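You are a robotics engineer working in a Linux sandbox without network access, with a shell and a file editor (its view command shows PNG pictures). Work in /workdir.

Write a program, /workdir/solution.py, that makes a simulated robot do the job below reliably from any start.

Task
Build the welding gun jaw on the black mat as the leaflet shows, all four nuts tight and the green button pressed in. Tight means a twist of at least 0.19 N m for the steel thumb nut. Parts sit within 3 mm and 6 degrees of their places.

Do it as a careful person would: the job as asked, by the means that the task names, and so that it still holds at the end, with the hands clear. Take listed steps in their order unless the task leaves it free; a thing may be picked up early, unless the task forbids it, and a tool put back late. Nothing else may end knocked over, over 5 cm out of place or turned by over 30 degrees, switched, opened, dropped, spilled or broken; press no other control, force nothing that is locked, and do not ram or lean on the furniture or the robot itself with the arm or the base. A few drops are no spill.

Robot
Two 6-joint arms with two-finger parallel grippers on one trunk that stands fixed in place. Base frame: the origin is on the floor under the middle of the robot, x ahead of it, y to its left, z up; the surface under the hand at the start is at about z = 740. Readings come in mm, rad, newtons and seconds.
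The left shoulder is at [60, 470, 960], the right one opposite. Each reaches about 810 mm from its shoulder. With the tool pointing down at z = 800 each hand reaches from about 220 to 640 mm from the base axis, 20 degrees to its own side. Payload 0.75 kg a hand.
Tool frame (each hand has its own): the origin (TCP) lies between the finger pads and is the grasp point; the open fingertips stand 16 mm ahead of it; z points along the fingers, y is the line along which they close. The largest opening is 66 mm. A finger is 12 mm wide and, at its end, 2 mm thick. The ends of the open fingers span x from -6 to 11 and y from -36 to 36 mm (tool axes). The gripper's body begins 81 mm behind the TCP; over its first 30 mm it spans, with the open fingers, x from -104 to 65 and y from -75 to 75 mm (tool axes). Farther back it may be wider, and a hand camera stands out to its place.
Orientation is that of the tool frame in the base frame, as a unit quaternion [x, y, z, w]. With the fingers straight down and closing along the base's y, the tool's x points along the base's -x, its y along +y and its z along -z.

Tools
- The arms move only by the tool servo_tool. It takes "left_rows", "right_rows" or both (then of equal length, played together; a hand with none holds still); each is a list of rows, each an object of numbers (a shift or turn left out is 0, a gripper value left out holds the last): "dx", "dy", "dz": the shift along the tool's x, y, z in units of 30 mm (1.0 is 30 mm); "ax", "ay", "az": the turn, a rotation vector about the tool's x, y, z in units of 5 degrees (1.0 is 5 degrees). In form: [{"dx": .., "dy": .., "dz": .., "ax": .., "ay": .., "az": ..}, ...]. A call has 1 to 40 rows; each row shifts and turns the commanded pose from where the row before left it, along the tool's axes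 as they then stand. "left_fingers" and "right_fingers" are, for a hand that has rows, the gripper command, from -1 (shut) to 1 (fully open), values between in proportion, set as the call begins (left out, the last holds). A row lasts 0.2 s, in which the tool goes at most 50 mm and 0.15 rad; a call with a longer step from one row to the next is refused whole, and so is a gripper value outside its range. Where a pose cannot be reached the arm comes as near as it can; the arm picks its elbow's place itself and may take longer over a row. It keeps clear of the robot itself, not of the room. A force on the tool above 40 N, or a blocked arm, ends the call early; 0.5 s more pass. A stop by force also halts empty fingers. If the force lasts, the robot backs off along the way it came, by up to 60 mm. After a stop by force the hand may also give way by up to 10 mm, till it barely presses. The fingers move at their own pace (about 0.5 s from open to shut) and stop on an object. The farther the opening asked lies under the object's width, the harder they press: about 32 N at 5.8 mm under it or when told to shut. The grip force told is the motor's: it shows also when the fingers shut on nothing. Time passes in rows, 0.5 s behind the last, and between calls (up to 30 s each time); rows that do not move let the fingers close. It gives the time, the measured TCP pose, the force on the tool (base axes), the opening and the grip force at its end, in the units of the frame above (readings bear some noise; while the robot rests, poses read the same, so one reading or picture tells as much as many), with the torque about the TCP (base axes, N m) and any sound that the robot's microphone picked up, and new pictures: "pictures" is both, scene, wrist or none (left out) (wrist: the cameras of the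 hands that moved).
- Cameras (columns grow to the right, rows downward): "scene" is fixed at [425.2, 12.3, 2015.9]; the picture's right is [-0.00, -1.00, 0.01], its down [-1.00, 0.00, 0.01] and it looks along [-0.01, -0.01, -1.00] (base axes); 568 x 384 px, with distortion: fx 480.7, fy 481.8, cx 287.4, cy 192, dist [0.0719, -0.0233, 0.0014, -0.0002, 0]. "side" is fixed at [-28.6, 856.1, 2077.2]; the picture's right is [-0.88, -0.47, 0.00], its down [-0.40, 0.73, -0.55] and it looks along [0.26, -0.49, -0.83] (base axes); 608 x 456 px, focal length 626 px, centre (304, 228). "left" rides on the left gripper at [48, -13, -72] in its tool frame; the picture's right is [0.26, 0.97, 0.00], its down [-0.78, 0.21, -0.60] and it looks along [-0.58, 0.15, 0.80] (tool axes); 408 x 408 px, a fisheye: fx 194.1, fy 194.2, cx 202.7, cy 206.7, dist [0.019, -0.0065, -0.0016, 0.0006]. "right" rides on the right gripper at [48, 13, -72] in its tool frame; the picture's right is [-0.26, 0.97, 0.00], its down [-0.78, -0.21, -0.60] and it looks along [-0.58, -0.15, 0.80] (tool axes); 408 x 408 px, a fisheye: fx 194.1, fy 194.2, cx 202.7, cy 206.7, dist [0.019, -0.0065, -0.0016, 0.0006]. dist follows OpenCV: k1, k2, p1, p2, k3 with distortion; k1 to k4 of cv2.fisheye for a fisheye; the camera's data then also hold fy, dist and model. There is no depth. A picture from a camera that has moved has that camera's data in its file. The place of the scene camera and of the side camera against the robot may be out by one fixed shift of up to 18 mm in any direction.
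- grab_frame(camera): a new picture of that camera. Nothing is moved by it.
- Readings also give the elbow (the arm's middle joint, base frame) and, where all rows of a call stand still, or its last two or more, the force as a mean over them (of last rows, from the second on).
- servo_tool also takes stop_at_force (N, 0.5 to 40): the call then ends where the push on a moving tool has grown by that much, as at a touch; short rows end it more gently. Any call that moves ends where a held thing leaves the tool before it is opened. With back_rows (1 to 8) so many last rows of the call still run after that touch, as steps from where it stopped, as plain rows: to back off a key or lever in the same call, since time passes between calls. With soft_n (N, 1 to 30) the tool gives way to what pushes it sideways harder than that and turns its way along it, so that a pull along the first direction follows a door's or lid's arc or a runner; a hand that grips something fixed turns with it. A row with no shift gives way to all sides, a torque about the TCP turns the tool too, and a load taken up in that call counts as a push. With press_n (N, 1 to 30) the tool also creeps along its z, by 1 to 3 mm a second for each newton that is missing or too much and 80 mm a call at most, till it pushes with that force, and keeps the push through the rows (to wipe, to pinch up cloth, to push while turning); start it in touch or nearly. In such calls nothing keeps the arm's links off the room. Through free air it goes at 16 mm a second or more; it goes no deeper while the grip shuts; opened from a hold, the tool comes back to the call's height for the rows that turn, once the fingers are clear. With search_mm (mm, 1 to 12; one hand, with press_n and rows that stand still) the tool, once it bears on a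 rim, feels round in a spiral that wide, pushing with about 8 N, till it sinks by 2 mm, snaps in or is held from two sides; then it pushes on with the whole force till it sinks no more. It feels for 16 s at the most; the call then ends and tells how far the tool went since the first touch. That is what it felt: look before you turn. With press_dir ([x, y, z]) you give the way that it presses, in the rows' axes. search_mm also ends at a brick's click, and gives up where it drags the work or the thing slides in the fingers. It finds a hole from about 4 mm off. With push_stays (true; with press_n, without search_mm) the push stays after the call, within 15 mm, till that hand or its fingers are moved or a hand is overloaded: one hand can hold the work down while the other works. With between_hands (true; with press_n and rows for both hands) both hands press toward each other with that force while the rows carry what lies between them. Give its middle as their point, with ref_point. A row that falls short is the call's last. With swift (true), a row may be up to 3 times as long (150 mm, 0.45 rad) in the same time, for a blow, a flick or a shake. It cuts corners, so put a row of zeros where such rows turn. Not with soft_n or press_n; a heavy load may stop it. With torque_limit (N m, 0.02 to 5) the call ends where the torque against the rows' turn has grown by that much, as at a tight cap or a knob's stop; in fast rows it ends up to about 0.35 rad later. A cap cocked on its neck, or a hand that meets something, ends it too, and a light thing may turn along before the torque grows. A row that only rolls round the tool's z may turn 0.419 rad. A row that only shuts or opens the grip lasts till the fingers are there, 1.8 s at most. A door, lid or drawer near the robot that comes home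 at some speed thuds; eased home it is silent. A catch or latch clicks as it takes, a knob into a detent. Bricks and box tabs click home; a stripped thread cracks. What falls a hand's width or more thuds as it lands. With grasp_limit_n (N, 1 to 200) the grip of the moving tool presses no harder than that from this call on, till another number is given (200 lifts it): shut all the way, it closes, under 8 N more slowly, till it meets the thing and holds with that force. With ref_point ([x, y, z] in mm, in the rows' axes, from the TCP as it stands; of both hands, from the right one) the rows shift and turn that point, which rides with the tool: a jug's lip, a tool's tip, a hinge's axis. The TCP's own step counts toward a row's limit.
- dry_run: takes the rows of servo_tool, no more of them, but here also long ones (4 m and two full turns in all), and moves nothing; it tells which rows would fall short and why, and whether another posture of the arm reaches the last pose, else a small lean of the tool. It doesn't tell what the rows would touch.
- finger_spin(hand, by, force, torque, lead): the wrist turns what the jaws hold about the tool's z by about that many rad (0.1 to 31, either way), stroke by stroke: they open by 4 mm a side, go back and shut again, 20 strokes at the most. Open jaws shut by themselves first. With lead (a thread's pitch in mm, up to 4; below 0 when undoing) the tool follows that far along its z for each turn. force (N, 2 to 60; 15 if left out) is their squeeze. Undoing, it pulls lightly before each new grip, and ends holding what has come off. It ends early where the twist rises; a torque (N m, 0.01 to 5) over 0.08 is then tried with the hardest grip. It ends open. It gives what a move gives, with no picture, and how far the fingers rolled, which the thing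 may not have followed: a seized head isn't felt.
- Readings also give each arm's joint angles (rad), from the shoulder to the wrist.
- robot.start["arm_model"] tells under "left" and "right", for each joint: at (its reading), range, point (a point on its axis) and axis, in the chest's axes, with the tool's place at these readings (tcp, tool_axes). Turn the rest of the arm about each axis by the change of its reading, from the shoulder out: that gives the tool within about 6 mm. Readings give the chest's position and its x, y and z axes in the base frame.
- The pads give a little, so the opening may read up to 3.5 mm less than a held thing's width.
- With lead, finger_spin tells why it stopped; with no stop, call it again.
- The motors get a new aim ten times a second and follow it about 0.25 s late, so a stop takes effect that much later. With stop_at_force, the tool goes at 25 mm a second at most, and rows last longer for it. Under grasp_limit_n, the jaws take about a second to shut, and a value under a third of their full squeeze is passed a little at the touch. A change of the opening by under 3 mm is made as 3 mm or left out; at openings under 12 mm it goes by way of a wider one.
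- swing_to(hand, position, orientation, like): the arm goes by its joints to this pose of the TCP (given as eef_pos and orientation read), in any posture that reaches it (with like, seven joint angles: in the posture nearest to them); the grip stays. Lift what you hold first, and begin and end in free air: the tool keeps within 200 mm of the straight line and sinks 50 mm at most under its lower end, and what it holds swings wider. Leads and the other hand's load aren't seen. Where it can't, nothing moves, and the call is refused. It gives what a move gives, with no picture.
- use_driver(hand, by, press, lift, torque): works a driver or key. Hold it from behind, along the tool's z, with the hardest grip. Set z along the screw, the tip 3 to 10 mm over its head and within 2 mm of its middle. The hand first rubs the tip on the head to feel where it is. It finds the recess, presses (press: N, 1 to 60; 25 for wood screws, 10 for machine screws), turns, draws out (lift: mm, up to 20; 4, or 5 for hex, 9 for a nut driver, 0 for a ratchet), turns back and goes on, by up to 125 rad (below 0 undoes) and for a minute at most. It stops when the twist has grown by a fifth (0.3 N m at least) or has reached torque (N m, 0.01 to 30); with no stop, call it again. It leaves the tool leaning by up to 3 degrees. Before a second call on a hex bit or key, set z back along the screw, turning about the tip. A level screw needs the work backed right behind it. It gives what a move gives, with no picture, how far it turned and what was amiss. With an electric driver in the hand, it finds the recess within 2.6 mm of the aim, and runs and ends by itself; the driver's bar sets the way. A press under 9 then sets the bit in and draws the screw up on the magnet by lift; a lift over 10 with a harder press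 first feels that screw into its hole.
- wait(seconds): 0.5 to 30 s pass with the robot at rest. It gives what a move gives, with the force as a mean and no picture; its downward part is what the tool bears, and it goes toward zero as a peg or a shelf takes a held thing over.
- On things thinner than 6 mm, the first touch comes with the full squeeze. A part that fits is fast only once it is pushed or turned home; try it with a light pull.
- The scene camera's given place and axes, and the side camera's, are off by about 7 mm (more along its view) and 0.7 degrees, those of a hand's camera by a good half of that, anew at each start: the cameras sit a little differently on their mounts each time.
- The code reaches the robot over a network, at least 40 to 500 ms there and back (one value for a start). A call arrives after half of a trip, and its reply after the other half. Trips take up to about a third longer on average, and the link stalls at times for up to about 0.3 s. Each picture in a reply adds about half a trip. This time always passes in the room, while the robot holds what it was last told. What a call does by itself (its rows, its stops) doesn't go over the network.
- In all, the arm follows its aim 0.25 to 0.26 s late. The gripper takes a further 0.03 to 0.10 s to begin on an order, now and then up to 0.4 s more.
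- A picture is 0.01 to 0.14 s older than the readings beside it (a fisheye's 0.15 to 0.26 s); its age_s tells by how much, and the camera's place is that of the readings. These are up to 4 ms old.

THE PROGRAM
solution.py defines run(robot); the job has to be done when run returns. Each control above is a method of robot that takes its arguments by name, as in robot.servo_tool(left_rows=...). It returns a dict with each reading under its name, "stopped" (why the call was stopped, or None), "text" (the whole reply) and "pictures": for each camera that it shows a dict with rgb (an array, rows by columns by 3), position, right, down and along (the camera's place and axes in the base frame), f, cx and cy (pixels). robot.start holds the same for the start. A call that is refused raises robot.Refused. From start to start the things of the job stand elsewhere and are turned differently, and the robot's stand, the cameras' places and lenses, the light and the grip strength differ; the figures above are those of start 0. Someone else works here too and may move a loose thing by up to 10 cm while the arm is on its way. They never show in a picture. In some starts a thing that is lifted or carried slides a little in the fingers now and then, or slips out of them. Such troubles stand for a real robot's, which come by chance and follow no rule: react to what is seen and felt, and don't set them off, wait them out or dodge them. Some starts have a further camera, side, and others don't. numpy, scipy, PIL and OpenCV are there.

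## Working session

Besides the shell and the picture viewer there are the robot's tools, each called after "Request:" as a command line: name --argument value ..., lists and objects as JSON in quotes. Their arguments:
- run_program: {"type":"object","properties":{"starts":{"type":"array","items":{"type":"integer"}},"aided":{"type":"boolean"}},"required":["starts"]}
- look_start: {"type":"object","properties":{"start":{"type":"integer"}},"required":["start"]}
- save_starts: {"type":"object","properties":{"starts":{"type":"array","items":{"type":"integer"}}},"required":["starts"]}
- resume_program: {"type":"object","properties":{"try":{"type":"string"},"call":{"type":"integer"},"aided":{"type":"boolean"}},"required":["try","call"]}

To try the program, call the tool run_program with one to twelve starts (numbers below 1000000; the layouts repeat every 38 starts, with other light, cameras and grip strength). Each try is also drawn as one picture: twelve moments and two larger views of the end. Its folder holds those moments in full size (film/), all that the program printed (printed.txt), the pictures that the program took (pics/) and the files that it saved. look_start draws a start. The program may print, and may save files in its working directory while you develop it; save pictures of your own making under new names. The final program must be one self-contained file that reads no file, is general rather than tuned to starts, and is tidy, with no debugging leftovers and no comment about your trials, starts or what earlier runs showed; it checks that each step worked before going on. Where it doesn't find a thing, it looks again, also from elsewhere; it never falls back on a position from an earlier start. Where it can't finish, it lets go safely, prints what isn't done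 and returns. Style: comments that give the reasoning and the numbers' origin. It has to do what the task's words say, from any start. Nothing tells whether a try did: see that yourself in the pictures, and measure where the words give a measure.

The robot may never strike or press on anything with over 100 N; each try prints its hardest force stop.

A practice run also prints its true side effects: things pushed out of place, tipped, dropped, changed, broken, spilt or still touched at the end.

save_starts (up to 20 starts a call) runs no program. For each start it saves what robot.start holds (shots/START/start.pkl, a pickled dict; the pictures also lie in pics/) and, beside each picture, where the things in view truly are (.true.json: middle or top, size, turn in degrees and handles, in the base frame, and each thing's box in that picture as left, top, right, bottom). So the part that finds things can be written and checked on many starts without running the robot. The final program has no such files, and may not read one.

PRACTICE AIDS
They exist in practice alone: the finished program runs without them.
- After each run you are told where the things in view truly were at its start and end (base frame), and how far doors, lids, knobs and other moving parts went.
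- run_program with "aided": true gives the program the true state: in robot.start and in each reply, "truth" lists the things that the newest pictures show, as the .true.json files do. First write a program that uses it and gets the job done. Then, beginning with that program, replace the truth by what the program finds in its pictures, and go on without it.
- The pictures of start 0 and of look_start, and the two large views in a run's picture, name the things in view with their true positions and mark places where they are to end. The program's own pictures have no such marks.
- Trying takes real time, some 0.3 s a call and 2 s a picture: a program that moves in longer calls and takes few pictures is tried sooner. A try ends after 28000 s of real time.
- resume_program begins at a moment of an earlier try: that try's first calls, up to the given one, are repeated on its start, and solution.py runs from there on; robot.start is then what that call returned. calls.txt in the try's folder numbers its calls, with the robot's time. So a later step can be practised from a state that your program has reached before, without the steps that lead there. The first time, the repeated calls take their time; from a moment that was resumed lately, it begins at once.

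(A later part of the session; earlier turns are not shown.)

```bash
cd /workdir; sed -n 1,330p src/j_build*
```

```text
# ----------------------------------------------------------------------------------------------
# Building: the leaflet's steps, and fitting a held part over its studs
# ----------------------------------------------------------------------------------------------
class Seat:
    """A part's place in the base plate's frame. gates: the heights at which a close fit begins on the way
    down. drop: how far the part may slide by itself, if the gripper has no room. tips: how it is
    expected to tip until the handle plate holds it down. on: the tipping seat that it lies on."""

    def __init__(self, kind, xy, z, gates, drop=0, tips=None, on=None, home=None):
        self.kind, self.T, self.gates, self.drop, self.tips, self.on, self.home = kind, flat_pose(*xy, z), gates, drop, tips, on, home
        self.thing, self.place, self.twist, self.done = None, None, 0, False

    @property
    def tipped(self):
        if self.on:
            return self.on.thing.local @ inverse(self.on.T)
        return np.eye(4) if self.tips is None else self.tips

    @property
    def steady(self):
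        return self.on is None and self.tips is None and self.kind not in (CYLINDER, PIN)


def tipping(edge, towards, degrees):
    """The motion of something that tips over an edge of what it lies on."""
    return pose(edge, rot(unit(np.cross(Z, towards)) * degrees * DEG)) @ pose(-np.array(edge))


def leaflet_steps():
    A, B, P, C = STUDS.values()
    between = np.add(A, B) / 2
    sleeves = 38.0  # the tops of the bush and the sleeves, 30 mm on the plate's 8
    # Both arms are heavier at their tubes, and tip as far as their holes' play or the mat lets them.
    straight = Seat(STRAIGHT, A, 14, [sleeves], 1, tipping((112.5, 0, 14), X, 4))
    hooked = Seat(HOOKED, P, 14, [sleeves], 1, tipping((142, 59, 14), (0.92, 0.38, 0), 6.5))
    return [Seat(BUSH, P, 8, [SHORT], 25), Seat(SLEEVE, A, 8, [LONG], 25), Seat(SLEEVE, B, 8, [LONG], 25),
            Seat(WHITE_WASHER, P, 8, [sleeves], 12), Seat(STRIP, between, 8, [sleeves], 5), straight, hooked,
            Seat(WHITE_WASHER, P, 32, [sleeves], 2, on=hooked), Seat(STRIP, between, 32, [sleeves], 2, on=straight),
            Seat(CYLINDER, C, 8, [SHORT], 1), Seat(SPACER, C, 20, [SHORT], 25), Seat(PIN, LEVER_HOLE, 14, [28, 20], 2, home=14),
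            Seat(TOP, A, 38, [LONG, SHORT], 1), Seat(BROWN_WASHER, A, 46, [LONG], 8), Seat(BROWN_WASHER, B, 46, [LONG], 8),
            # A nut sinks 3 mm before its thread begins, and is home 8 mm lower.
            *(Seat(NUT, stud, top - 3, [top + 1], 1, home=top - 11) for stud, top in ((A, LONG), (B, LONG), (P, SHORT), (C, SHORT))),
            Seat(BUTTON, BUTTON_HOLE, 43, [46], home=39)]


class Fitting:
    """Brings a held part down to its seat."""

    def __init__(self, builder, arm, seat, end):
        self.builder, self.arm, self.seat, self.end, self.base, self.thing = builder, arm, seat, end, builder.base, arm.held
        self.gate = seat.gates[0]
        self.grip = self.thing.local

    @property
    def place(self):
        """Where the part belongs, in the base plate's frame. The rod's eye and the pin go where the lever truly is."""
        T, scene = self.seat.T, self.builder.scene
        lever = lambda: apply(scene.one(HOOKED).local, (0, 50, 6))
        if self.seat.kind is CYLINDER:
            T = T @ flat_pose(0, 0, 0, azimuth(lever() - T[:3, 3]))
        if self.seat.kind is PIN:
            T = flat_pose(*(lever() if self.gate < 25 else apply(scene.one(CYLINDER).local, (125, 0, 20)))[:2], T[2, 3])
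        return T @ self.end["twin"]  # the look-alike that the part is held as

    @property
    def miss(self):
        return gap(self.place, inverse(self.base.T) @ self.thing.T)

    @property
    def height(self):
        """Of the part's lowest face, at the hole that is nearest to the fingers."""
        return self.seat.T[2, 3] + (apply(inverse(self.base.T) @ self.thing.T, self.key) - apply(self.place, self.key))[2]

    @property
    def key(self):
        return np.array({STRAIGHT: (95, 0, 0), TOP: (55, 45, 0)}.get(self.seat.kind, (0, 0, 0)), float)

    def target(self, height, aside=(0, 0), turn=0):
        """The tool's pose for the part at this height. If a touch has tilted it in the pads, the tool doesn't follow."""
        wanted = self.base.T @ shifted(self.place, np.r_[aside, height - self.seat.T[2, 3]]) @ flat_pose(0, 0, 0, turn)
        tool = wanted @ inverse(self.grip)
        tool = nudged(tool, gap(tool @ self.thing.local, wanted) * (0, 0, 0, 0, 0, not self.seat.kind.profile))
        return shifted(tool, apply(wanted, self.key) - apply(tool @ self.thing.local, self.key))

    def look(self, touched=True):
        arm, thing, scene = self.arm, self.thing, self.builder.scene
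        thing.loosen(about_middle(thing.kind, thing.local, thing.wobble(0.3, 0.7)))
        if touched:
            self.base.loosen(Builder.JOSTLED)
        view = self.builder.watch(arm)
        for kind in {CYLINDER: (HOOKED,), PIN: (HOOKED, CYLINDER)}.get(thing.kind, ()):
            scene.one(kind).loosen(spread(0.2, (0.3, 0.3, 0.3 + 0.5 * touched)))
            self.builder.track(scene.one(kind), [view])
        scene.drop_views()
        if not touched:
            self.grip = thing.local

    def go(self, *heights, step=20.0, pace=8, touched=True):
        self.arm.follow(self.arm.line(*map(self.target, heights), step=step), pace, picture=True, free=not touched)
        self.look(touched)

    def wobble(self, height):
        """Rubs the part round on the rim in a spiral, turning it a little to and fro, so that it drops in."""
        turns = np.arange(14) * np.pi / 4
        circle = np.minimum(1 + turns / 2, 3)[:, None] * np.c_[np.cos(turns), np.sin(turns)]
        twists = np.sin(1.5 * turns) * (0.8 * DEG if self.seat.kind in (STRIP, STRAIGHT, TOP) else 0)
        poses = [self.target(height, aside, twist) for aside, twist in zip(circle, twists)] + [self.target(height)]
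        self.arm.follow([self.arm.tool.readings_for(T) for T in poses], picture=True, free=False)
        self.look()

    def approach(self):
        """Comes down to the studs' tops in free air, so that the last look is a close one."""
        if self.height > max(self.gate, LONG) + 25:
            self.go(max(self.gate, LONG) + 12, pace=12, touched=False)
        elif self.seat.kind in (CYLINDER, PIN):
            self.look(False)
        if self.gate < SHORT and self.seat.kind not in (PIN, BUTTON):
            self.go(LONG + 5, pace=12, touched=False)

    def enter(self, gate):
        """Gets the part past the rim at a gate."""
        self.gate = gate
        for attempt in range(8):
            self.go(*(gate + above for above in ((9, 3) if gate == self.seat.gates[0] else (2,))), touched=gate != self.seat.gates[0])
            depth = 8 if self.seat.on else 6  # the arm pushes with about 1.5 N for each mm that it falls short
            self.go(gate - depth, step=2, pace=3)
            if self.height > gate - 2.2:
                self.wobble(gate - depth + 1)
            if self.height <= gate - 2.2:
                return
        raise Trouble(f"the {self.seat.kind.name} does not go on")

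    def lower(self):
        """Goes down to the seat in stages, so that a jam is met with 25 N at most. What still jams is left to slide by itself."""
        goal, jams = self.seat.T[2, 3] + self.end["rise"], 0
        while self.height > goal + 1.5 and jams < 2:
            before = self.height
            self.go(max(goal - 1, before - 16), step=5, pace=6)
            if self.height > max(goal + 1.5, before - 4):
                jams += 1
                self.wobble(max(self.height - 5, goal - 2))


class Screwing:
    """Runs a nut down its stud and tightens it, stroke by stroke.

    Where the arm cannot stand upright over the stud, the leaning hand swings round it on a cone.
    """
    PITCH, HEAD, OPENING = 1.25, 10.0, 36.0  # an M8 thread; the middle of the nut's head; 6 mm clear on each side
    STEP = 7.5 * DEG
    # N m: where the nut plainly bears; as the task asks; and enough, since the pads slip at 0.22 to 0.33.
    SNUG, TIGHT, AMPLE = 0.1, 0.19, 0.28
    IDLE = 0.04  # the wrist's own friction, as it reads while a free nut is turned

    def __init__(self, builder, seat):
        self.builder, self.seat, self.nut, self.base = builder, seat, seat.thing, builder.base
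        self.arm, self.grip, self.turns = self.longest_stroke()
        self.turn = None  # where on its way round the hand is

    @property
    def foot(self):
        return self.nut.local[2, 3]

    def tool(self, turn, foot, grip=None):
        return self.base.T @ flat_pose(*self.seat.T[:2, 3], foot, turn) @ (self.grip if grip is None else grip)

    def longest_stroke(self):
        """The arm, the grip and the run of clockwise turns that have both reach and room all the way down."""
        ground = Ground([thing for thing in self.builder.scene.things if thing is not self.nut])
        turns, best = -self.STEP * np.arange(96), (0,)
        # The first lean puts the wrist right over the stud. The tips stay 3 mm above the washer.
        for lean in (-PAD_X / (HAND + 11), *np.radians(np.r_[10:46:5, -10:-46:-5])):
            grip = pose(self.HEAD * Z, rot(Y * lean) @ DOWN) @ pose((-PAD_X, 0, 7 - TIP_Z))
            poses = np.array([[self.tool(turn, foot, grip) for turn in turns[:48]] for foot in (self.seat.home, LONG + 10)])
            for arm in self.builder.arms:
                slack, run = arm.tool.slack(poses).min(0), 0
                able = [s > 2 * DEG and ground.wants(arm, T, (24, self.OPENING))[1].max() < 1 for s, T in zip(slack, poses[0])]
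                for k, ok in enumerate(able + able):
                    run = min(run + 1, 44) * ok
                    worth = (run - 1) * (1 - abs(lean)) * (1 + 0.02 * (arm is self.builder.busy))
                    if worth > best[0]:
                        best = (worth, arm, grip, turns[k + 1 - run:k + 1])
        if not best[0] or len(best[3]) < 5:
            raise Trouble("no hand can turn the nut")
        return best[1:]

    def look(self):
        self.base.loosen(Builder.JOSTLED)
        self.nut.loosen(spread((0.05, 0.05, 0.7), (0.2, 0.2, 0)))
        seen = self.builder.track(self.nut, [self.builder.watch(self.arm, self.nut)])
        self.builder.scene.drop_views()
        return seen

    def readings(self, turns, sink=0.0):
        """The joints' way through these turns, from where the shoulder and the elbow now are."""
        move = self.arm.by_wrist(self.tool(turns[0], self.foot), apply(self.base.T, (*self.seat.T[:2, 3], self.foot + self.HEAD)))
        return [self.arm.tool.readings_for(move @ self.tool(turn, self.foot - sink * (turns[0] - turn) / (2 * np.pi))) for turn in turns]

    def take_up(self, turn, within):
        """Opens, goes to a turn, and makes sure that the pads are at the nut's head, within so many mm sideways."""
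        arm = self.arm
        if self.turn is None:
            self.builder.travel(arm, self.tool(turn, self.foot), opening=self.OPENING, picture=True)
            self.look()
            self.turn = turn
        back, self.turn = np.linspace(self.turn, turn, int(abs(self.turn - turn) / self.STEP + 1.5)), turn
        arm.follow([arm.q] * 3 + [arm.tool.readings_for(self.tool(turn, self.foot)) for turn in back], opening=self.OPENING, picture=True)
        if not self.look() and not self.look():
            raise Trouble("the nut has come off its stud")
        for _ in range(3):
            miss = gap(self.tool(turn, self.foot), arm.T)[:3]
            if -2 - min(self.foot - self.seat.home, 1) < miss[2] < 2 and norm(miss[:2]) < within:
                break
            arm.follow(arm.line(self.tool(turn, self.foot)), 8)

    def twists(self, turns, steps):
        """Shuts the fingers and goes through turns, so many steps at a time. Yields the twist felt after each part."""
        arm, path = self.arm, self.readings(turns, self.PITCH)
        for k in range(1, len(path), steps):
            reply = arm.follow(path[:1] * 4 * (k == 1) + path[k:k + steps], free=False, opening=0, torque_limit=self.AMPLE)
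            if arm.width < 20:
                raise Trouble("the fingers have lost the nut")
            self.turn = turns[np.argmin([norm(q - arm.q) for q in path])]
            yield reply[arm.side + "_wrist_torque"][2] - self.IDLE
            if reply["stopped"]:
                return

    def run_down(self):
        """Makes long strokes until the nut bears.

        Pads that go on slipping round a tight nut work their way off it. From snug to slipping is
        about 40 degrees, so for the last turns the twist is felt that often.
        """
        for _ in range(int(12 * 2 * np.pi / (self.turns[0] - self.turns[-1])) + 3):
            self.take_up(self.turns[0], 4)
            left = self.foot - self.seat.home
            snug = any(twist > self.SNUG and left < 5 for twist in self.twists(self.turns, 5 if left < 3.7 else len(self.turns)))
            self.nut.local = shifted(self.nut.local, Z * (self.turn - self.turns[0]) / (2 * np.pi) * self.PITCH)
            if snug:
                return
        raise Trouble("the nut does not run down")

    def wrench(self):
        """One short stroke, which ends where the pads begin to slip over the head's twelve flats. Gives the greatest twist."""
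        turns, peak = self.turns[max(len(self.turns) // 2 - 3, 0):][:7], 0
        self.take_up(turns[0], 2.5)
        for twist in self.twists(turns, 1):
            peak = max(peak, twist)
            if peak > self.AMPLE or self.TIGHT < peak > twist + 0.05:
                break
        return peak

    def tighten(self):
        """Turns the nut until its twist is ample, or is enough and rises no more from stroke to stroke. Gives that twist."""
        before = self.seat.twist
        if not before:
            self.run_down()
        for _ in range(10):
            twist = self.wrench()
            if twist > self.AMPLE or min(twist, before) > self.TIGHT + 0.01 and abs(twist - before) < 0.035:
                break
            before = twist
        arm = self.arm
        arm.follow([arm.q] * 3 + arm.line(shifted(arm.T, 25 * Z)), 15, picture=True, opening=self.OPENING)
        return max(twist, before)


Ghost = namedtuple("Ghost", "shape T")  # something that is yet to come


class Builder(Hands):
    JOSTLED = spread((0.8, 0.8, 0), (0, 0, 0.4))  # the base plate lies loose, and any touch may shift it

    def __init__(self, robot):
        super().__init__(robot)
        self.seats = leaflet_steps()
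        self.surveys = 0
        self.found_at = None  # the base plate's pose on the mat at the start

    @property
    def base(self):
        return self.scene.one(BASE)

    def survey(self):
        """Looks over the whole bench with both hands' cameras, and finds what is on it."""
        scene, again = self.scene, self.surveys % 2 == 1
        self.surveys += 1
        for arm in self.arms:
            arm.swing(arm.tool.solve(self.home(arm)))
        for arm in self.arms:
            for T in self.stations(arm, again):
                q = arm.tool.readings_for(T)
                arm.follow(np.linspace(arm.q, q, int(abs(q - arm.q).max() / 0.12) + 2)[1:], picture=True, opening=OPEN)
                scene.take(arm, arm.reply["pictures"].pop(arm.side))
            arm.swing(arm.tool.solve(self.home(arm)))
            views = [view for view in scene.views if view.arm is arm]
            arm.wood = wood_colour(views)
            if not arm.calibrated:
                arm.calibrated = any(scene.calibrate(views[k:k + 2]) for k in range(0, len(views) - 1, 2))
        if not scene.find_furniture():
            raise Trouble("the base plate was not found")
        scene.find_small(Relief(scene.views))
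        scene.drop_views()
        self.found_at = inverse(scene.one(MAT).T) @ self.base.T
        return True

    @property
    def work(self):
        """The base plate, and what sits on it in a known pose."""
        return [self.base] + [seat.thing for seat in self.seats if seat.thing and seat.thing.sure]

    def watch(self, arm, unsure=None):
        """A look at the work, and a second with more doubt if the work doesn't show where it should."""
        for least in (0.55, 0.45):
            view = self.look(arm, unsure)
            work = [thing for thing in self.work if thing is not unsure]
            found = [thing for thing in work if thing in view.used]
            if found and view.steadied.share(*found) > least or not self.scene.sightings(view, work, least=25):
                return view
            self.base.loosen(50 * self.JOSTLED)
        raise Trouble("the base plate is not where it was")

    def find_work(self):
        """Makes sure where the base plate is, since a mishap may have shoved it far."""
        scene, base, work = self.scene, self.base, self.work
        marker = next((thing for thing in work if thing.kind is TOP), base)
        believed, offset = base.T, inverse(marker.T) @ base.T
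```

```bash
cd /workdir; sed -n 331,620p src/j_build*
```

```text
        def fit_at(T):
            base.reset(T, about_middle(BASE, T, RESTING + spread((5, 5, 0), (0, 0, 3))))
            match = scene.fit(scene.views, work)
            return match.share() if match else 0, match

        try:
            for thing in work:
                thing.sure = False
            self.look_round(base)
            share, match = fit_at(believed)
            if share < 0.65:
                relief, loose = Relief(self.visit(self.round_about(base.middle))), [t for t in scene.all(TOP) if not t.built]
                found = relief.search(marker.kind, np.eye(3), marker.T[2, 3] - TABLE, scene.random, loose, "black" if marker is base else None)
                share, match = fit_at(max([believed] + [T @ offset for _, T in found], key=lambda T: fit_at(T)[0]))
            if share < 0.5:
                fit_at(believed)
                raise Trouble("the base plate was not found again")
            match.keep()
        finally:
            scene.drop_views()
            for thing in work:
                thing.sure = True

    def recover(self):
        super().recover()
        if self.base:
            self.find_work()

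    def seat_stop(self, seat, base=None):
        lift = (LONG if seat.kind not in (PIN, BUTTON) else seat.gates[0]) + 6 - seat.T[2, 3]
        raised = apply(seat.tipped, seat.T[:3, 3])[2] - seat.T[2, 3] + 1 if seat.on and base is None else 0
        return Stop(seat.kind, (self.base.T if base is None else base) @ shifted(seat.T, raised * Z), lift, seat.drop, True)

    def next_leg(self, thing, seat, stuck=()):
        """A leg that takes a part towards its seat, or (with no seat) out of the way; or else a part that has to go first.

        Parts go by way of the bench where they have to be turned over or change hands.
        """
        planner = Planner(self.scene, self.arms, thing, stuck)
        goals = [self.seat_stop(seat)] if seat else planner.spots(thing.middle)
        hindrances = [rider for T in [thing.T] + [goal.T for goal in goals[:1]] for rider in planner.riders(T)] if thing.kind in LARGE else []
        leg, spots = None, []
        for grace in () if hindrances else (0, 1.5, 3, 5):
            leg = planner.plan(goals, spots, grace=grace)
            if seat and not spots and (not leg or leg["cost"] > 2.3):
                spots = planner.spots((thing.middle + self.base.middle) / 2)
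                leg = planner.plan(goals, spots, grace=grace)
            if leg:
                hindrances = sorted(leg["start"]["blockers"] | leg["end"]["blockers"] if seat else (), key=lambda other: norm(other.middle - thing.middle))
                break
        if hindrances and not Planner(self.scene, self.arms, hindrances[0]).can_lift(3):
            return self.next_leg(thing, seat, (*stuck, hindrances[0]))
        if seat and not leg and not hindrances:  # a large neighbour may leave the fingers no room
            hindrances = [other for other in self.scene.all(*LARGE) if other is not thing and not other.built
                          and norm(other.cloud - apply(thing.T, thing.kind.centre)).min() < 40]
        if not leg and not hindrances:
            raise Trouble(f"there is no way to move the {thing.kind.name}")
        return leg, next(iter(hindrances), None)

    def carry(self, thing, seat=None):
        """Picks a part up and takes it one leg on."""
        if not self.examine(thing):
            return
        leg, hindrance = self.next_leg(thing, seat)
        if hindrance:
            return self.carry(hindrance)
        arm, last = leg["arm"], leg["stop"].fussy
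        self.close_on(thing, leg)
        self.take_hold(arm, thing)
        arm.follow(arm.line(shifted(arm.T, 35 * Z)), 15, picture=True, free=False)
        self.glance(arm)
        end = self.bring(arm, [self.seat_stop(seat) if last else leg["stop"]])
        if not end:
            self.set_aside(arm)
        elif last:
            self.fit(arm, seat, end)
        else:
            self.put_down(arm, end)

    def fit(self, arm, seat, end):
        arm.tried.append(end["tool"])
        fitting = Fitting(self, arm, seat, end)
        fitting.approach()
        for gate in seat.gates:
            fitting.enter(gate)
        fitting.lower()
        seat.place = seat.tipped @ fitting.place
        thing = self.let_go(arm, end["opening"], self.base)
        thing.reset(seat.place, RESTING, self.base)
        seat.thing, thing.built = thing, True
        self.base.loosen(4 * self.JOSTLED)
        arm.follow(arm.line(shifted(arm.T, 25 * Z)), 15, picture=True, free=False)

    def check(self, seat, above=4.0):
        """Makes sure that a part that has been let go sits in its place, at most so many mm high; if not, it counts as loose again."""
        thing, expected = seat.thing, seat.thing.local
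        # One picture from above can mislead; before the part is taken off again, it is seen from two sides.
        for views, least in ((lambda: [self.look(self.busy, thing)], 0.45), (lambda: self.look_round(thing), 0.4)):
            thing.reset(expected, about_middle(thing.kind, expected, thing.wobble((0.4, 0.4, 1.5), 1 if seat.steady else 1.5)), self.base)
            seen = self.track(thing, views(), least)
            self.scene.drop_views()
            off = apply(thing.local, thing.shape.middle) - apply(seat.place, thing.shape.middle)
            if seen and norm(off[:2]) < 4 and off[2] < above:
                thing.sure = seat.steady
                return
        seat.thing, thing.built = None, False
        thing.hang_on(None)
        raise Trouble(f"the {seat.kind.name} does not sit right")

    def press(self, thing, forces):
        """Pushes on a part with the shut fingertips, with one force after another until it snaps in."""
        tips = [pose(Z * thing.kind.height, rot(Y * lean * DEG) @ DOWN) @ pose((-PAD_X, 0, -TIP_Z)) for lean in range(-45, 46, 3)]
        grips = dict(T=np.array(tips), width=np.zeros(len(tips)), cost=np.zeros(len(tips)))
        leg = Planner(self.scene, self.arms, thing).plan([Stop(thing.kind, thing.T, 15, 0, True)], (), grips, grace=2)
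        if not leg:
            raise Trouble(f"no hand can press the {thing.kind.name}")
        arm, tool = leg["arm"], inverse(self.base.T) @ leg["end"]["tool"]
        self.travel(arm, self.base.T @ tool, picture=True, opening=0)
        for above in (5, -2):
            self.glance(arm)
            arm.follow(arm.line(shifted(self.base.T @ tool, above * Z)), 6, picture=True, free=above > 0)
        self.glance(arm)
        for force in forces:
            if "snap" in arm.push(force)["text"]:
                break
        arm.follow(arm.line(shifted(arm.T, 25 * Z)), 15, picture=True, opening=OPEN, free=False)
        self.base.loosen(self.JOSTLED)
        thing.loosen(spread((0, 0, 2), 0))
        self.track(thing, [self.watch(arm, thing)])
        self.scene.drop_views()

    def tighten(self, seat):
        seat.twist = Screwing(self, seat).tighten()
        return True

    def work_at(self, seat):
        """Does the next thing that one step of the leaflet needs, and tells whether that was the last."""
        if not seat.thing:
            spare = [thing for thing in self.scene.all(seat.kind) if not thing.built]
            if spare:
                self.carry(min(spare, key=lambda thing: norm(thing.middle - self.base.middle)), seat)
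            else:
                self.search(seat.kind)
            return False
        self.check(seat)
        for arm in self.arms:
            arm.tried = []
        high = lambda: seat.thing.local[2, 3] > seat.home + 1.8
        if seat.kind is PIN and high():  # it binds if the eye and the lever's hole are not quite in line
            self.press(seat.thing, (6,))
            self.check(seat, 2.6)
        if seat.kind is NUT:
            self.tighten(seat)
        if seat.kind is BUTTON:
            self.press(seat.thing, (12, 20, 30))
            if high():
                raise Trouble("the button has not gone in")
        seat.done = True
        return True

    def slide_leg(self, handle, goal):
        planner = Planner(self.scene, self.arms, handle)
        legs = (planner.plan([Stop(handle.kind, goal @ handle.local, 10, 80)], grace=grace) for grace in (0, 1.5))
        return next(filter(None, legs), None)

    def outlook(self, place):
        """What will stand where, with 5 mm to spare, once the base plate has been slid to a place and the jaw is built on it."""
        way = [Ghost(BASE.shape, nudged(self.base.T, share * gap(self.base.T, place))) for share in (0.25, 0.5, 0.75, 1)]
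        return way + [Ghost(seat.kind.shape, place @ shifted(seat.T, 5 * Z)) for seat in self.seats if seat.kind in LARGE or seat.kind is NUT]

    def workplace(self, handle):
        """Where the base plate has to be for the hands to reach all seats: as it lies, if that will do."""
        telling = [seat for seat in self.seats if seat.kind in (STRAIGHT, HOOKED, CYLINDER, TOP)] + self.seats[-3:-1]  # and the far nuts

        def efforts(base):
            stops = [self.seat_stop(seat, base) for seat in telling]
            for stop, seat in zip(stops, telling):
                stop.rate(self.arms, {name: column[Planner.grips(seat.kind)["cost"] < 0.5] for name, column in Planner.grips(seat.kind).items()})
            return np.array([stop.best.min() * (0.5 if seat.kind is NUT else 1) for stop, seat in zip(stops, telling)])

        # An effort of 0.6 is a lean of about 25 degrees, and 1.4 one of 40. Only the latter is worth a long way.
        worst = efforts(self.base.T)[:4].max()
        if worst < 0.6:
            return self.base.T
        ground = Ground([thing for thing in self.scene.things if thing is not self.base and not thing.built and thing.kind not in SMALL])
        loose = Ground([thing for thing in self.scene.all(*SMALL) if not thing.built])
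        places = []
        for x, y, turn in itertools.product(range(-45, 136 if worst > 1.4 else 16, 15), (0, -15, -30, -45), (-12, 0, 12)):
            T = self.base.T @ flat_pose(x + 60, y + 50, 0, turn * DEG) @ pose((-60, -50, 0))
            taken = np.vstack([apply(ghost.T, ghost.shape.cloud[::4]) for ghost in self.outlook(T)])
            if ground.under(taken, 7).max() < TABLE + 4:
                # Each mm that the plate hangs over the mat's edge (25 mm off at the left and the front) counts extra.
                cost = efforts(T).sum() + 0.003 * np.hypot(x, y) + 0.01 * (abs(turn) + max(-x - 25, 0) + max(-y - 25, 0))
                places.append((cost + 0.3 * (loose.under(taken, 5).max() > TABLE + 4), T))
        places.sort(key=lambda entry: entry[0])
        return next((T for cost, T in places[:30] if cost < np.inf and self.slide_leg(handle, T)), self.base.T)

    def make_room(self):
        """Clears away one small part that the work will bury or shield from the hands. Tells whether there was none."""
        ghosts = self.scene.ghosts
        coming = Ground(ghosts)
        for thing in self.scene.all(*SMALL):
            if not thing.built and min(norm(apply(ghost.T, ghost.shape.cloud) - thing.middle).min() for ghost in ghosts) < 150:
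                buried = coming.under(thing.cloud, 5).max() > TABLE + 4
                if (buried or not Planner(self.scene, self.arms, thing, ghosts).can_lift(1.5)) and Planner(self.scene, self.arms, thing).can_lift(3):
                    self.carry(thing)
                    return False
        return True

    def slide(self, handle, goal, within):
        """Draws the base plate to a pose on the mat by a part that sits on it. Tells whether it has got within so many mm."""
        base, mat = self.base, self.scene.one(MAT)
        miss = lambda: norm((apply(mat.T @ goal, BASE.shape.cloud) - base.cloud)[:, :2]).max()
        if miss() < within:
            return True
        leg = self.slide_leg(handle, mat.T @ goal)
        if not leg:
            raise Trouble("no hand can slide the base plate")
        arm, level = leg["arm"], np.array([1, 1, 0, 0, 0, 1])
        self.close_on(handle, leg)
        first, lag = arm.T, 3
        try:
            base.hang_on(arm.tool)
            for _ in range(12):
                # The plate's friction keeps the soft arm behind its aim, so the aim lies that much beyond the goal.
                lacks = gap(arm.T, mat.T @ goal @ inverse(base.T) @ arm.T) * level
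                lead = np.r_[lag * unit(lacks[:3]), np.clip(3 * lacks[3:], -3 * DEG, 3 * DEG)]
                aim = nudged(first, gap(first, arm.T) * level + lacks + lead)
                arm.follow(arm.line(aim), 10, picture=True, free=False)
                lag = min(norm(gap(arm.T, aim)[:2]), 15)
                base.loosen(spread(1.5, 1))
                self.glance(arm)
                if miss() < 0.6 * within:
                    break
            arm.follow([arm.q], free=False)
        finally:
            base.hang_on(None)
            base.reset(flat_pose(*base.T[:2, 3], (mat.T @ goal)[2, 3], heading(base.T)), RESTING + 4 * self.JOSTLED)
        arm.servo([{}] * 3, opening=leg["start"]["opening"])
        arm.follow(arm.line(shifted(arm.T, 25 * Z)), 15, picture=True, free=False)
        self.glance(arm)
        return miss() < within

    def attempt(self, step, *arguments, patience=3):
        """A step that helps, but without which the job may still succeed."""
        try:
            self.persist(step, *arguments, patience=patience)
        except Trouble as trouble:
            print("Going on although", trouble)

    def build(self):
        if not self.base:
            self.persist(self.survey, patience=3)
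            self.persist(self.take_stock)
        for before, seat in zip([None] + self.seats, self.seats):
            # The first strip is the first part by which a hand can both draw and turn the plate.
            if seat.kind is STRAIGHT and not seat.thing:
                place = self.workplace(before.thing)
                self.scene.ghosts = self.outlook(place)
                self.attempt(self.make_room)
                self.attempt(self.slide, before.thing, inverse(self.scene.one(MAT).T) @ place, 6)
            # A nut eases off a little while the others draw the plate down, so all get a second turn.
            if seat.kind is BUTTON and not seat.thing:
                for other in self.seats:
                    if other.kind is NUT:
                        self.attempt(self.tighten, other)
            if not seat.done:
                self.persist(self.work_at, seat)
        self.persist(self.slide, self.scene.one(TOP), self.found_at, 2.3, patience=2)

    def leave(self):
        """Empties the busy hand, if need be, and takes it away from the work."""
        self.lost = []
        self.attempt(lambda: self.park() or True)

    def undone(self):
        return [f"{seat.kind.name} (step {k})" for k, seat in enumerate(self.seats, 1)
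                if not seat.done or seat.kind is NUT and seat.twist < Screwing.TIGHT]
```

```bash
cd /workdir; sed -n 1,280p src/g_finder*
```

```text
# ----------------------------------------------------------------------------------------------
# Finding things whose places are not known
# ----------------------------------------------------------------------------------------------
def wood_colour(views):
    """The bench is most of what a hand's camera sees below it, and the only large thing of its hue."""
    colours = np.vstack([log_colours(view.rgb[20:200:4, 60:350:4]).reshape(-1, 3) for view in views])
    return np.median(colours[(abs(colours[:, :2] - (0.26, -0.37)) < (0.18, 0.23)).all(1) & (colours[:, 2] > 4.2)], 0)


def tints(rgb, wood):
    """Colours as PAINTS has them; taking off the wood's removes the camera's cast and exposure."""
    return log_colours(rgb) - wood.astype(np.float32)


def likeness(tint, paint, shade=1.0):
    """0 to 1: how well colours suit a paint, from full light to this much of the way to shade."""
    lit, shaded, scatter = np.array(PAINTS[paint], np.float32)
    off, way = (tint - lit) / scatter, (shaded - lit) / scatter * np.float32(shade)
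    off -= np.clip(off @ way / (way @ way), 0, 1)[..., None] * way
    return 1 / (1 + (np.einsum("...i,...i", off, off) / 6) ** 2)


class Sheet:
    """A picture as it falls on the bench's plane, where every solid's image is convex."""
    CELL, HALF = 2.0, 165

    def __init__(self, view):
        self.view, self.eye = view, view.eye.copy()
        steps = np.arange(-self.HALF, self.HALF) * self.CELL
        points = np.stack(np.broadcast_arrays(self.eye[0] + steps[:, None], self.eye[1] + steps, TABLE), -1)
        pixels = view.pixels(points).astype(np.float32)
        self.rgb = cv2.remap(cv2.GaussianBlur(view.rgb, (3, 3), 0.6), pixels, None, cv2.INTER_LINEAR)
        free = view.sees(points[::3, ::3].reshape(-1, 3)).reshape(len(steps) // 3, -1).astype(np.uint8)
        free = cv2.erode(cv2.resize(free, self.rgb.shape[:2], interpolation=cv2.INTER_NEAREST), np.ones((13, 13)))
        # Slanting views are coarse and see less behind things.
        self.weight = (free * np.clip(1.15 - (np.hypot(steps[:, None], steps) / steps[-1]) ** 2 * 1.15, 0, 1)).astype(np.float32)
        self.odd = None

    def channel(self, name):
        if name == "edges":
            return edge_field(self.rgb.astype(np.float32) @ View.MIX.T, lambda slope: self.view.clarity(0.7 * slope))
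        return self.odd if name == "odd" else likeness(tints(self.rgb, self.view.arm.wood), name)

    def cells(self, points, parts=1):
        """Where points show, as (column, row), in these parts of a cell."""
        stretch = (self.eye[2] - TABLE) / np.maximum(self.eye[2] - points[:, 2:], 20)
        return np.rint(parts * ((points[:, 1::-1] - self.eye[1::-1]) * stretch / self.CELL + self.HALF)).astype(np.int32)

    def mark_odd(self, things, bench):
        """Marks the colours and edges that the known things don't account for."""
        size, near = self.weight.shape, np.ones((3, 3))
        faces, labels, lines = [None, ("wood", 1.0)], np.zeros(size, np.uint8), np.zeros((*size, 3), np.float32)
        cv2.fillConvexPoly(labels, self.cells(bench), 1)
        rim = cv2.polylines(np.zeros(size, np.uint8), [self.cells(bench)], True, 1, 7)
        things = [t for t in things if norm((t.middle - self.eye)[:2]) < self.HALF * self.CELL + t.shape.radius]
        pieces = [(apply(t.T, np.vstack([p.skin[:, :3], p.creases[:, :3]])), p, t.kind) for t in things for p in t.shape.pieces]
        blind = np.zeros(size, np.uint8)
        for points, piece, kind in sorted(pieces, key=lambda entry: entry[0][:, 2].max() + (entry[1].paint == "hole")):
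            outline = cv2.convexHull(self.cells(points))
            if piece.paint == "hole":
                cv2.fillConvexPoly(labels, cv2.convexHull(self.cells(points[points[:, 2] > points[:, 2].max() - 1.5])), 0)
            elif len(piece.limbs) or kind in (LEAFLET, CYLINDER):  # round metal has highlights and mirror images all over
                cv2.fillConvexPoly(labels if kind is TRAY else blind, outline, int(kind is not TRAY))
            else:
                top = cv2.convexHull(self.cells(points[points[:, 2] > points[:, 2].max() - 1.5]))
                for polygon, face in ((outline, (piece.paint, 1.3)), (top, (piece.paint, 0.45))):
                    faces += [face] * (face not in faces)
                    cv2.fillConvexPoly(labels, polygon, faces.index(face))
        for thing in things:
            known = self.view.lines_of(thing.shape, thing.T)
            ends = [self.cells(known["points"] + 4 * way * known["tangents"]) for way in (-1, 1)]
            across = unit(np.diff([self.cells(known["points"] + way * known["tangents"], 100) for way in (-1, 1)], axis=0)[0][:, ::-1] * (1, -1))
            for a, b, direction in zip(*ends, doubled(across)):
                cv2.line(lines, tuple(map(int, a)), tuple(map(int, b)), (*map(float, direction), 1), 3)
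        tint, field = tints(self.rgb, self.view.arm.wood), self.channel("edges")
        explained = cv2.dilate((labels == 0).astype(np.float32), near)
        for label, face in enumerate(faces[1:], 1):
            explained = np.maximum(explained, likeness(tint, *face) * cv2.dilate((labels == label).astype(np.uint8), near))
        # An edge is accounted for by a known line that runs nearby in the same direction.
        edges = np.maximum(norm(field) - 1.3 * np.maximum((field * lines[..., :2]).sum(-1), 0), 0)
        self.blind = cv2.dilate(blind, near)
        odd = np.maximum((1 - explained) * (1 - 0.5 * lines[..., 2]), cv2.dilate(edges, np.ones((2, 2))))
        self.odd = (odd * (1 - 0.7 * rim) * (1 - self.blind)).astype(np.float32)


class Relief:
    """What several pictures show at each place of the bench and each height above it."""
    CORNER, SIZE = np.array([150.0, -660]), (345, 700)  # all that the hands can reach

    def __init__(self, views):
        self.sheets = [Sheet(view) for view in views]
        self.layers = {}

    def gather(self, images, level):
        total = np.zeros(self.SIZE + images[0].shape[2:], np.float32)
        for sheet, image in zip(self.sheets, images):
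            shrink = 1 - level / (sheet.eye[2] - TABLE)
            row, column = (sheet.eye[:2] - self.CORNER) / Sheet.CELL - Sheet.HALF * shrink
            total += cv2.warpAffine(image, np.array([[shrink, 0, column], [0, shrink, row]]), self.SIZE[::-1])
        return total

    def layer(self, name, level, doubt=0.1):
        """A channel's mean over the pictures that see a place, with a prior of this weight for 'nothing there'."""
        if (name, level) not in self.layers:
            if name == "seen":
                self.layers[name, level] = self.gather([sheet.weight for sheet in self.sheets], level)
            else:
                images = [(sheet.channel(name).T * sheet.weight.T).T for sheet in self.sheets]
                self.layers[name, level] = (self.gather(images, level).T / (self.layer("seen", level).T + doubt)).T
        return self.layers[name, level]

    def places(self, cells):
        return self.CORNER + np.asarray(cells) * Sheet.CELL

    def cells(self, points):
        return np.rint((points[:, 1::-1] - self.CORNER[::-1]) / Sheet.CELL).astype(np.int32)

    def bench(self):
        """The corners of the bench top as far as it shows."""
        wood = cv2.morphologyEx((self.layer("wood", 0) > 0.45).astype(np.uint8), cv2.MORPH_OPEN, np.ones((7, 7)))
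        corners = self.places(cv2.convexHull(np.argwhere(wood).astype(np.int32))[:, 0])
        return np.c_[corners, np.full(len(corners), TABLE)]

    def draw(self, layer, anchors, paint, known, random, count=30000):
        """Poses (x, y, yaw) that lay one of anchors on a place of their paint that no known thing takes."""
        free = np.zeros(self.SIZE, np.uint8)
        cv2.fillConvexPoly(free, self.cells(self.bench()), 1)
        for thing in known:
            for piece in thing.shape.pieces[:1] if thing.kind in (TRAY, LEAFLET) else thing.shape.pieces:
                if thing.kind in (TRAY, LEAFLET) or piece.paint == paint != "black":
                    cv2.fillConvexPoly(free, cv2.convexHull(self.cells(apply(thing.T, piece.skin[:, :3]))), 0)
        cells = np.argwhere(free & (cv2.blur(layer, (3, 3)) > 0.45))
        if not len(cells):
            return np.zeros((0, 3))
        yaws = random.uniform(-np.pi, np.pi, count)
        arms = np.exp(1j * yaws) * (random.choice(anchors, count)[:, :2] @ (1, 1j))
        return np.c_[self.places(random.choice(cells, count)) - np.c_[arms.real, arms.imag], yaws]

    def search(self, kind, R, level, random, known, beside=None):
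        """Likely poses (score, T) of a large thing that rests with rotation R on this level, off the known things."""
        T = shifted(pose(R=R), -Z * ((kind.shape.cloud @ R[2]).min() - level))
        skin, paints = apply(T, kind.shape.skin[:, :3]), kind.shape.paint
        eye = apply(inverse(T), Z * 1e4)
        up = (kind.shape.skin[:, 3:] @ R[2] > 0.45) & (skin[:, 2] < level + 43) & ~kind.shape.hides(kind.shape.skin[:, :3], eye)
        lines = kind.shape.lines(eye)
        lines = some(lines, lines["facing"] & ~kind.shape.hides(lines["points"], eye) & (abs(lines["tangents"] @ R[2]) < 0.5))
        points, across = apply(T, lines["points"]), unit(np.cross(lines["tangents"] @ R.T, Z))
        lines = some(dict(points=points, across=across, outward=unit(lines["outward"] @ R.T * (1, 1, 0))), points[:, 2] < level + 43)
        # Probes: (layer, points, directions of edges or None, weight). The layers are made at one height each.
        height = lambda points: int(4 * round(np.median(points[:, 2]) / 4))
        pick = random.permutation(len(lines["points"]))[:70]
        probes = [("edges", lines["points"][pick], lines["across"][pick], 1.2)]
        for paint in set(paints[up]):
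            probes.append((paint, random.permutation(skin[up & (paints == paint)])[:30], None, (paints[up] == paint).mean() ** 0.5))
        main, anchors = max(probes[1:], key=lambda probe: probe[3])[:2]
        ring = lines["points"][pick] + 7 * lines["outward"][pick]
        ring = ring[~kind.shape.hides(apply(inverse(T), ring * (1, 1, 0)), eye, 3)]
        probes.append((beside, ring, None, 0.7) if beside else (main, ring, None, -0.7))
        layers = [self.layer(name, height(points)) for name, points, _, _ in probes]

        def score(poses, blur):
            total, (c, s) = 0, np.array([np.cos(poses[:, 2:]), np.sin(poses[:, 2:])], np.float32)
            for layer, (_, points, across, weight) in zip(layers, probes):
                x, y = points[:, :2].T.astype(np.float32) / Sheet.CELL
                origin = ((poses[:, :2] - self.CORNER) / Sheet.CELL).astype(np.float32)
                values = cv2.remap(cv2.GaussianBlur(layer, (0, 0), blur), origin[:, 1:] + s * x + c * y, origin[:, :1] + c * x - s * y, cv2.INTER_LINEAR)
                if across is not None:  # the sheets' columns run along y, their rows along x
                    values = blur * (values * doubled(np.stack([s * across[:, 0] + c * across[:, 1], c * across[:, 0] - s * across[:, 1]], -1))).sum(-1)
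                total = total + weight * values.mean(1)
            return total / sum(max(probe[3], 0) for probe in probes)

        poses = self.draw(self.layer(main, height(anchors)), anchors, main, known, random)
        if not len(poses):
            return []
        for blur, keep, jitter in ((2.5, 400, 7), (2, 300, 4), (1.5, 200, 2.5), (1, 100, 1.2), (1, 60, 0)):
            scores = score(poses, blur)
            order = np.argsort(-scores)
            # One survivor for each neighbourhood of poses, so that the second best place stays in the race.
            _, first = np.unique(np.floor(poses[order] / (12, 12, 0.25)), axis=0, return_index=True)
            best = order[np.sort(first)[:keep]]
            noise = random.normal(size=(25, len(best), 3)) * jitter * (1, 1, 1.5 / kind.shape.radius)
            noise[0] = 0
            found, poses = poses[best], (poses[best] + noise).reshape(-1, 3)
        distinct = []
        for merit, (x, y, yaw) in zip(scores[best], found):
            U = flat_pose(x, y, TABLE, yaw) @ T
            if all(norm(gap(U, other) * [1, 1, 1, 50, 50, 50]) > 20 for _, other in distinct):
                distinct.append((merit, U))
        return distinct[:6]


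class Glance:
    """The part of a picture round one place, for trying out what small thing might be there."""
    HALF = 52

    def __init__(self, sheet, place):
        view = self.view = sheet.view
        self.scale = min(1.0, 1.1 * norm(place - view.eye) / view.focal[0])  # close pictures are scaled down to about 1 px a mm
        self.centre = view.pixels(place)
        steps = np.arange(-self.HALF, self.HALF + 1) / self.scale
        pixels = (self.centre + np.stack(np.meshgrid(steps, steps), -1)).astype(np.float32)
        rgb = cv2.remap(view.rgb, pixels, None, cv2.INTER_LINEAR)
        self.tint = tints(rgb, view.arm.wood)
        self.edges = cv2.GaussianBlur(edge_field(rgb.astype(np.float32) @ View.MIX.T, view.clarity), (3, 3), 0.5)
        cells = ((view.on_level(pixels, TABLE) - sheet.eye)[..., 1::-1] / Sheet.CELL + Sheet.HALF).astype(np.float32)
        self.odd = cv2.remap(cv2.dilate(sheet.odd, np.ones((2, 2))), cells, None, cv2.INTER_LINEAR)
        self.free = cv2.remap(sheet.weight, cells, None, cv2.INTER_NEAREST) > 0
        self.edges *= (self.free * (0.35 + 0.65 * cv2.dilate(self.odd, np.ones((5, 5)))))[..., None]
        self.paints = {}

    def spot(self, points):
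        return (self.view.pixels(points) - self.centre) * self.scale + self.HALF

    def paint(self, name):
        if name not in self.paints:
            # Bare metal mirrors its surroundings, so a wall that doesn't stand out says little against it.
            doubt = 0.15 if name == "steel" else 0.4
            fits = likeness(self.tint, name)
            self.paints[name] = ((fits * self.odd * (1 + doubt) - doubt - 0.5 * (1 - fits) * self.odd) * self.free).astype(np.float32)
        return self.paints[name]

    def merits(self, kind, T, shifts, others=()):
        """The evidence, in px of clear edge, for a thing of this kind at T shifted by each of shifts."""
        shape, view, eye = kind.shape, self.view, apply(inverse(T), self.view.eye)
        lines = view.lines_of(shape, T)
        skin, slant = apply(T, shape.skin[:, :3]), (shape.skin[:, 3:] * unit(eye - shape.skin[:, :3])).sum(1)
        points = np.vstack([lines["points"], skin])
        shown = np.r_[np.ones(len(lines["points"]), bool), slant > 0.25] & ~shape.hides(apply(inverse(T), points), eye)
        if others:
            shown[shown] = view.sees(points[shown], others)
        lines, facing = some(lines, shown[:len(lines["points"])]), shown[len(lines["points"]):]
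        per_mm = self.scale * view.focal[0] / norm(eye - shape.middle)
        _, normals, _ = view.across(lines["points"], lines["tangents"])
        lengths = 2.5 * per_mm * norm(np.cross(lines["tangents"], unit(lines["points"] - view.eye)))
        middle = apply(T, shape.middle)
        moves = (self.spot(middle + shifts) - self.spot(middle))[:, None]
        total = (((View.sample(self.edges, self.spot(lines["points"]) + moves) * doubled(normals)).sum(-1) - 0.14) * lengths).sum(1)
        if facing.any():
            area = cv2.contourArea(cv2.convexHull(self.spot(skin).astype(np.float32))) * facing.sum() / (slant > 0.25).sum()
            total += 0.13 * area * View.sample(self.paint(shape.paint[0]), self.spot(skin[facing]) + moves) @ (slant[facing] / slant[facing].sum())
        return total


class Finder(Scene):
    LOOSE = spread((3, 3, 2.5), (2.5, 2.5, 2))

    def __init__(self):
        super().__init__()
        self.bench = None  # the corners of the bench top
        self.unknown = []  # places where something shows that is none of the known things
        self.vacant = []  # places where a close look has found no part
        self.ghosts = []  # what is yet to be built, and the way there

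    def settle(self, views):
        """Steadies the views that show known things, the most telling ones first."""
        sure = [thing for thing in self.things if thing.sure]
        amount = lambda view: sum(len(lines["points"]) for *_, lines in self.sightings(view, [t for t in sure if t not in view.used], 330))
        for count, view in sorted(((amount(view), view) for view in views), key=lambda pair: -pair[0]):
            if count > 30:
                self.steady(view)

    def start_over(self):
        """Fits all pictures anew to all that has been found, since early fits to few lines can have gone astray."""
        self.P[:] = 0
        for member in self.members:
            self.P[member.slot, member.slot] = member.prior
        for arm in {view.arm for view in self.views}:
            present = arm.q
            arm.tool.errors.values[:] = 0
            arm.tool.absorb(-arm.tool.rest)
            for view in self.views:
                if view.arm is arm:
                    arm.tool.moved_to(view.q)
                    view.frame.reset(np.eye(4), np.zeros((6, 6)), arm.camera)
                    view.frame.hang_on(None)
                    view.used = set()
            arm.tool.moved_to(present)
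        self.settle(self.views)
```

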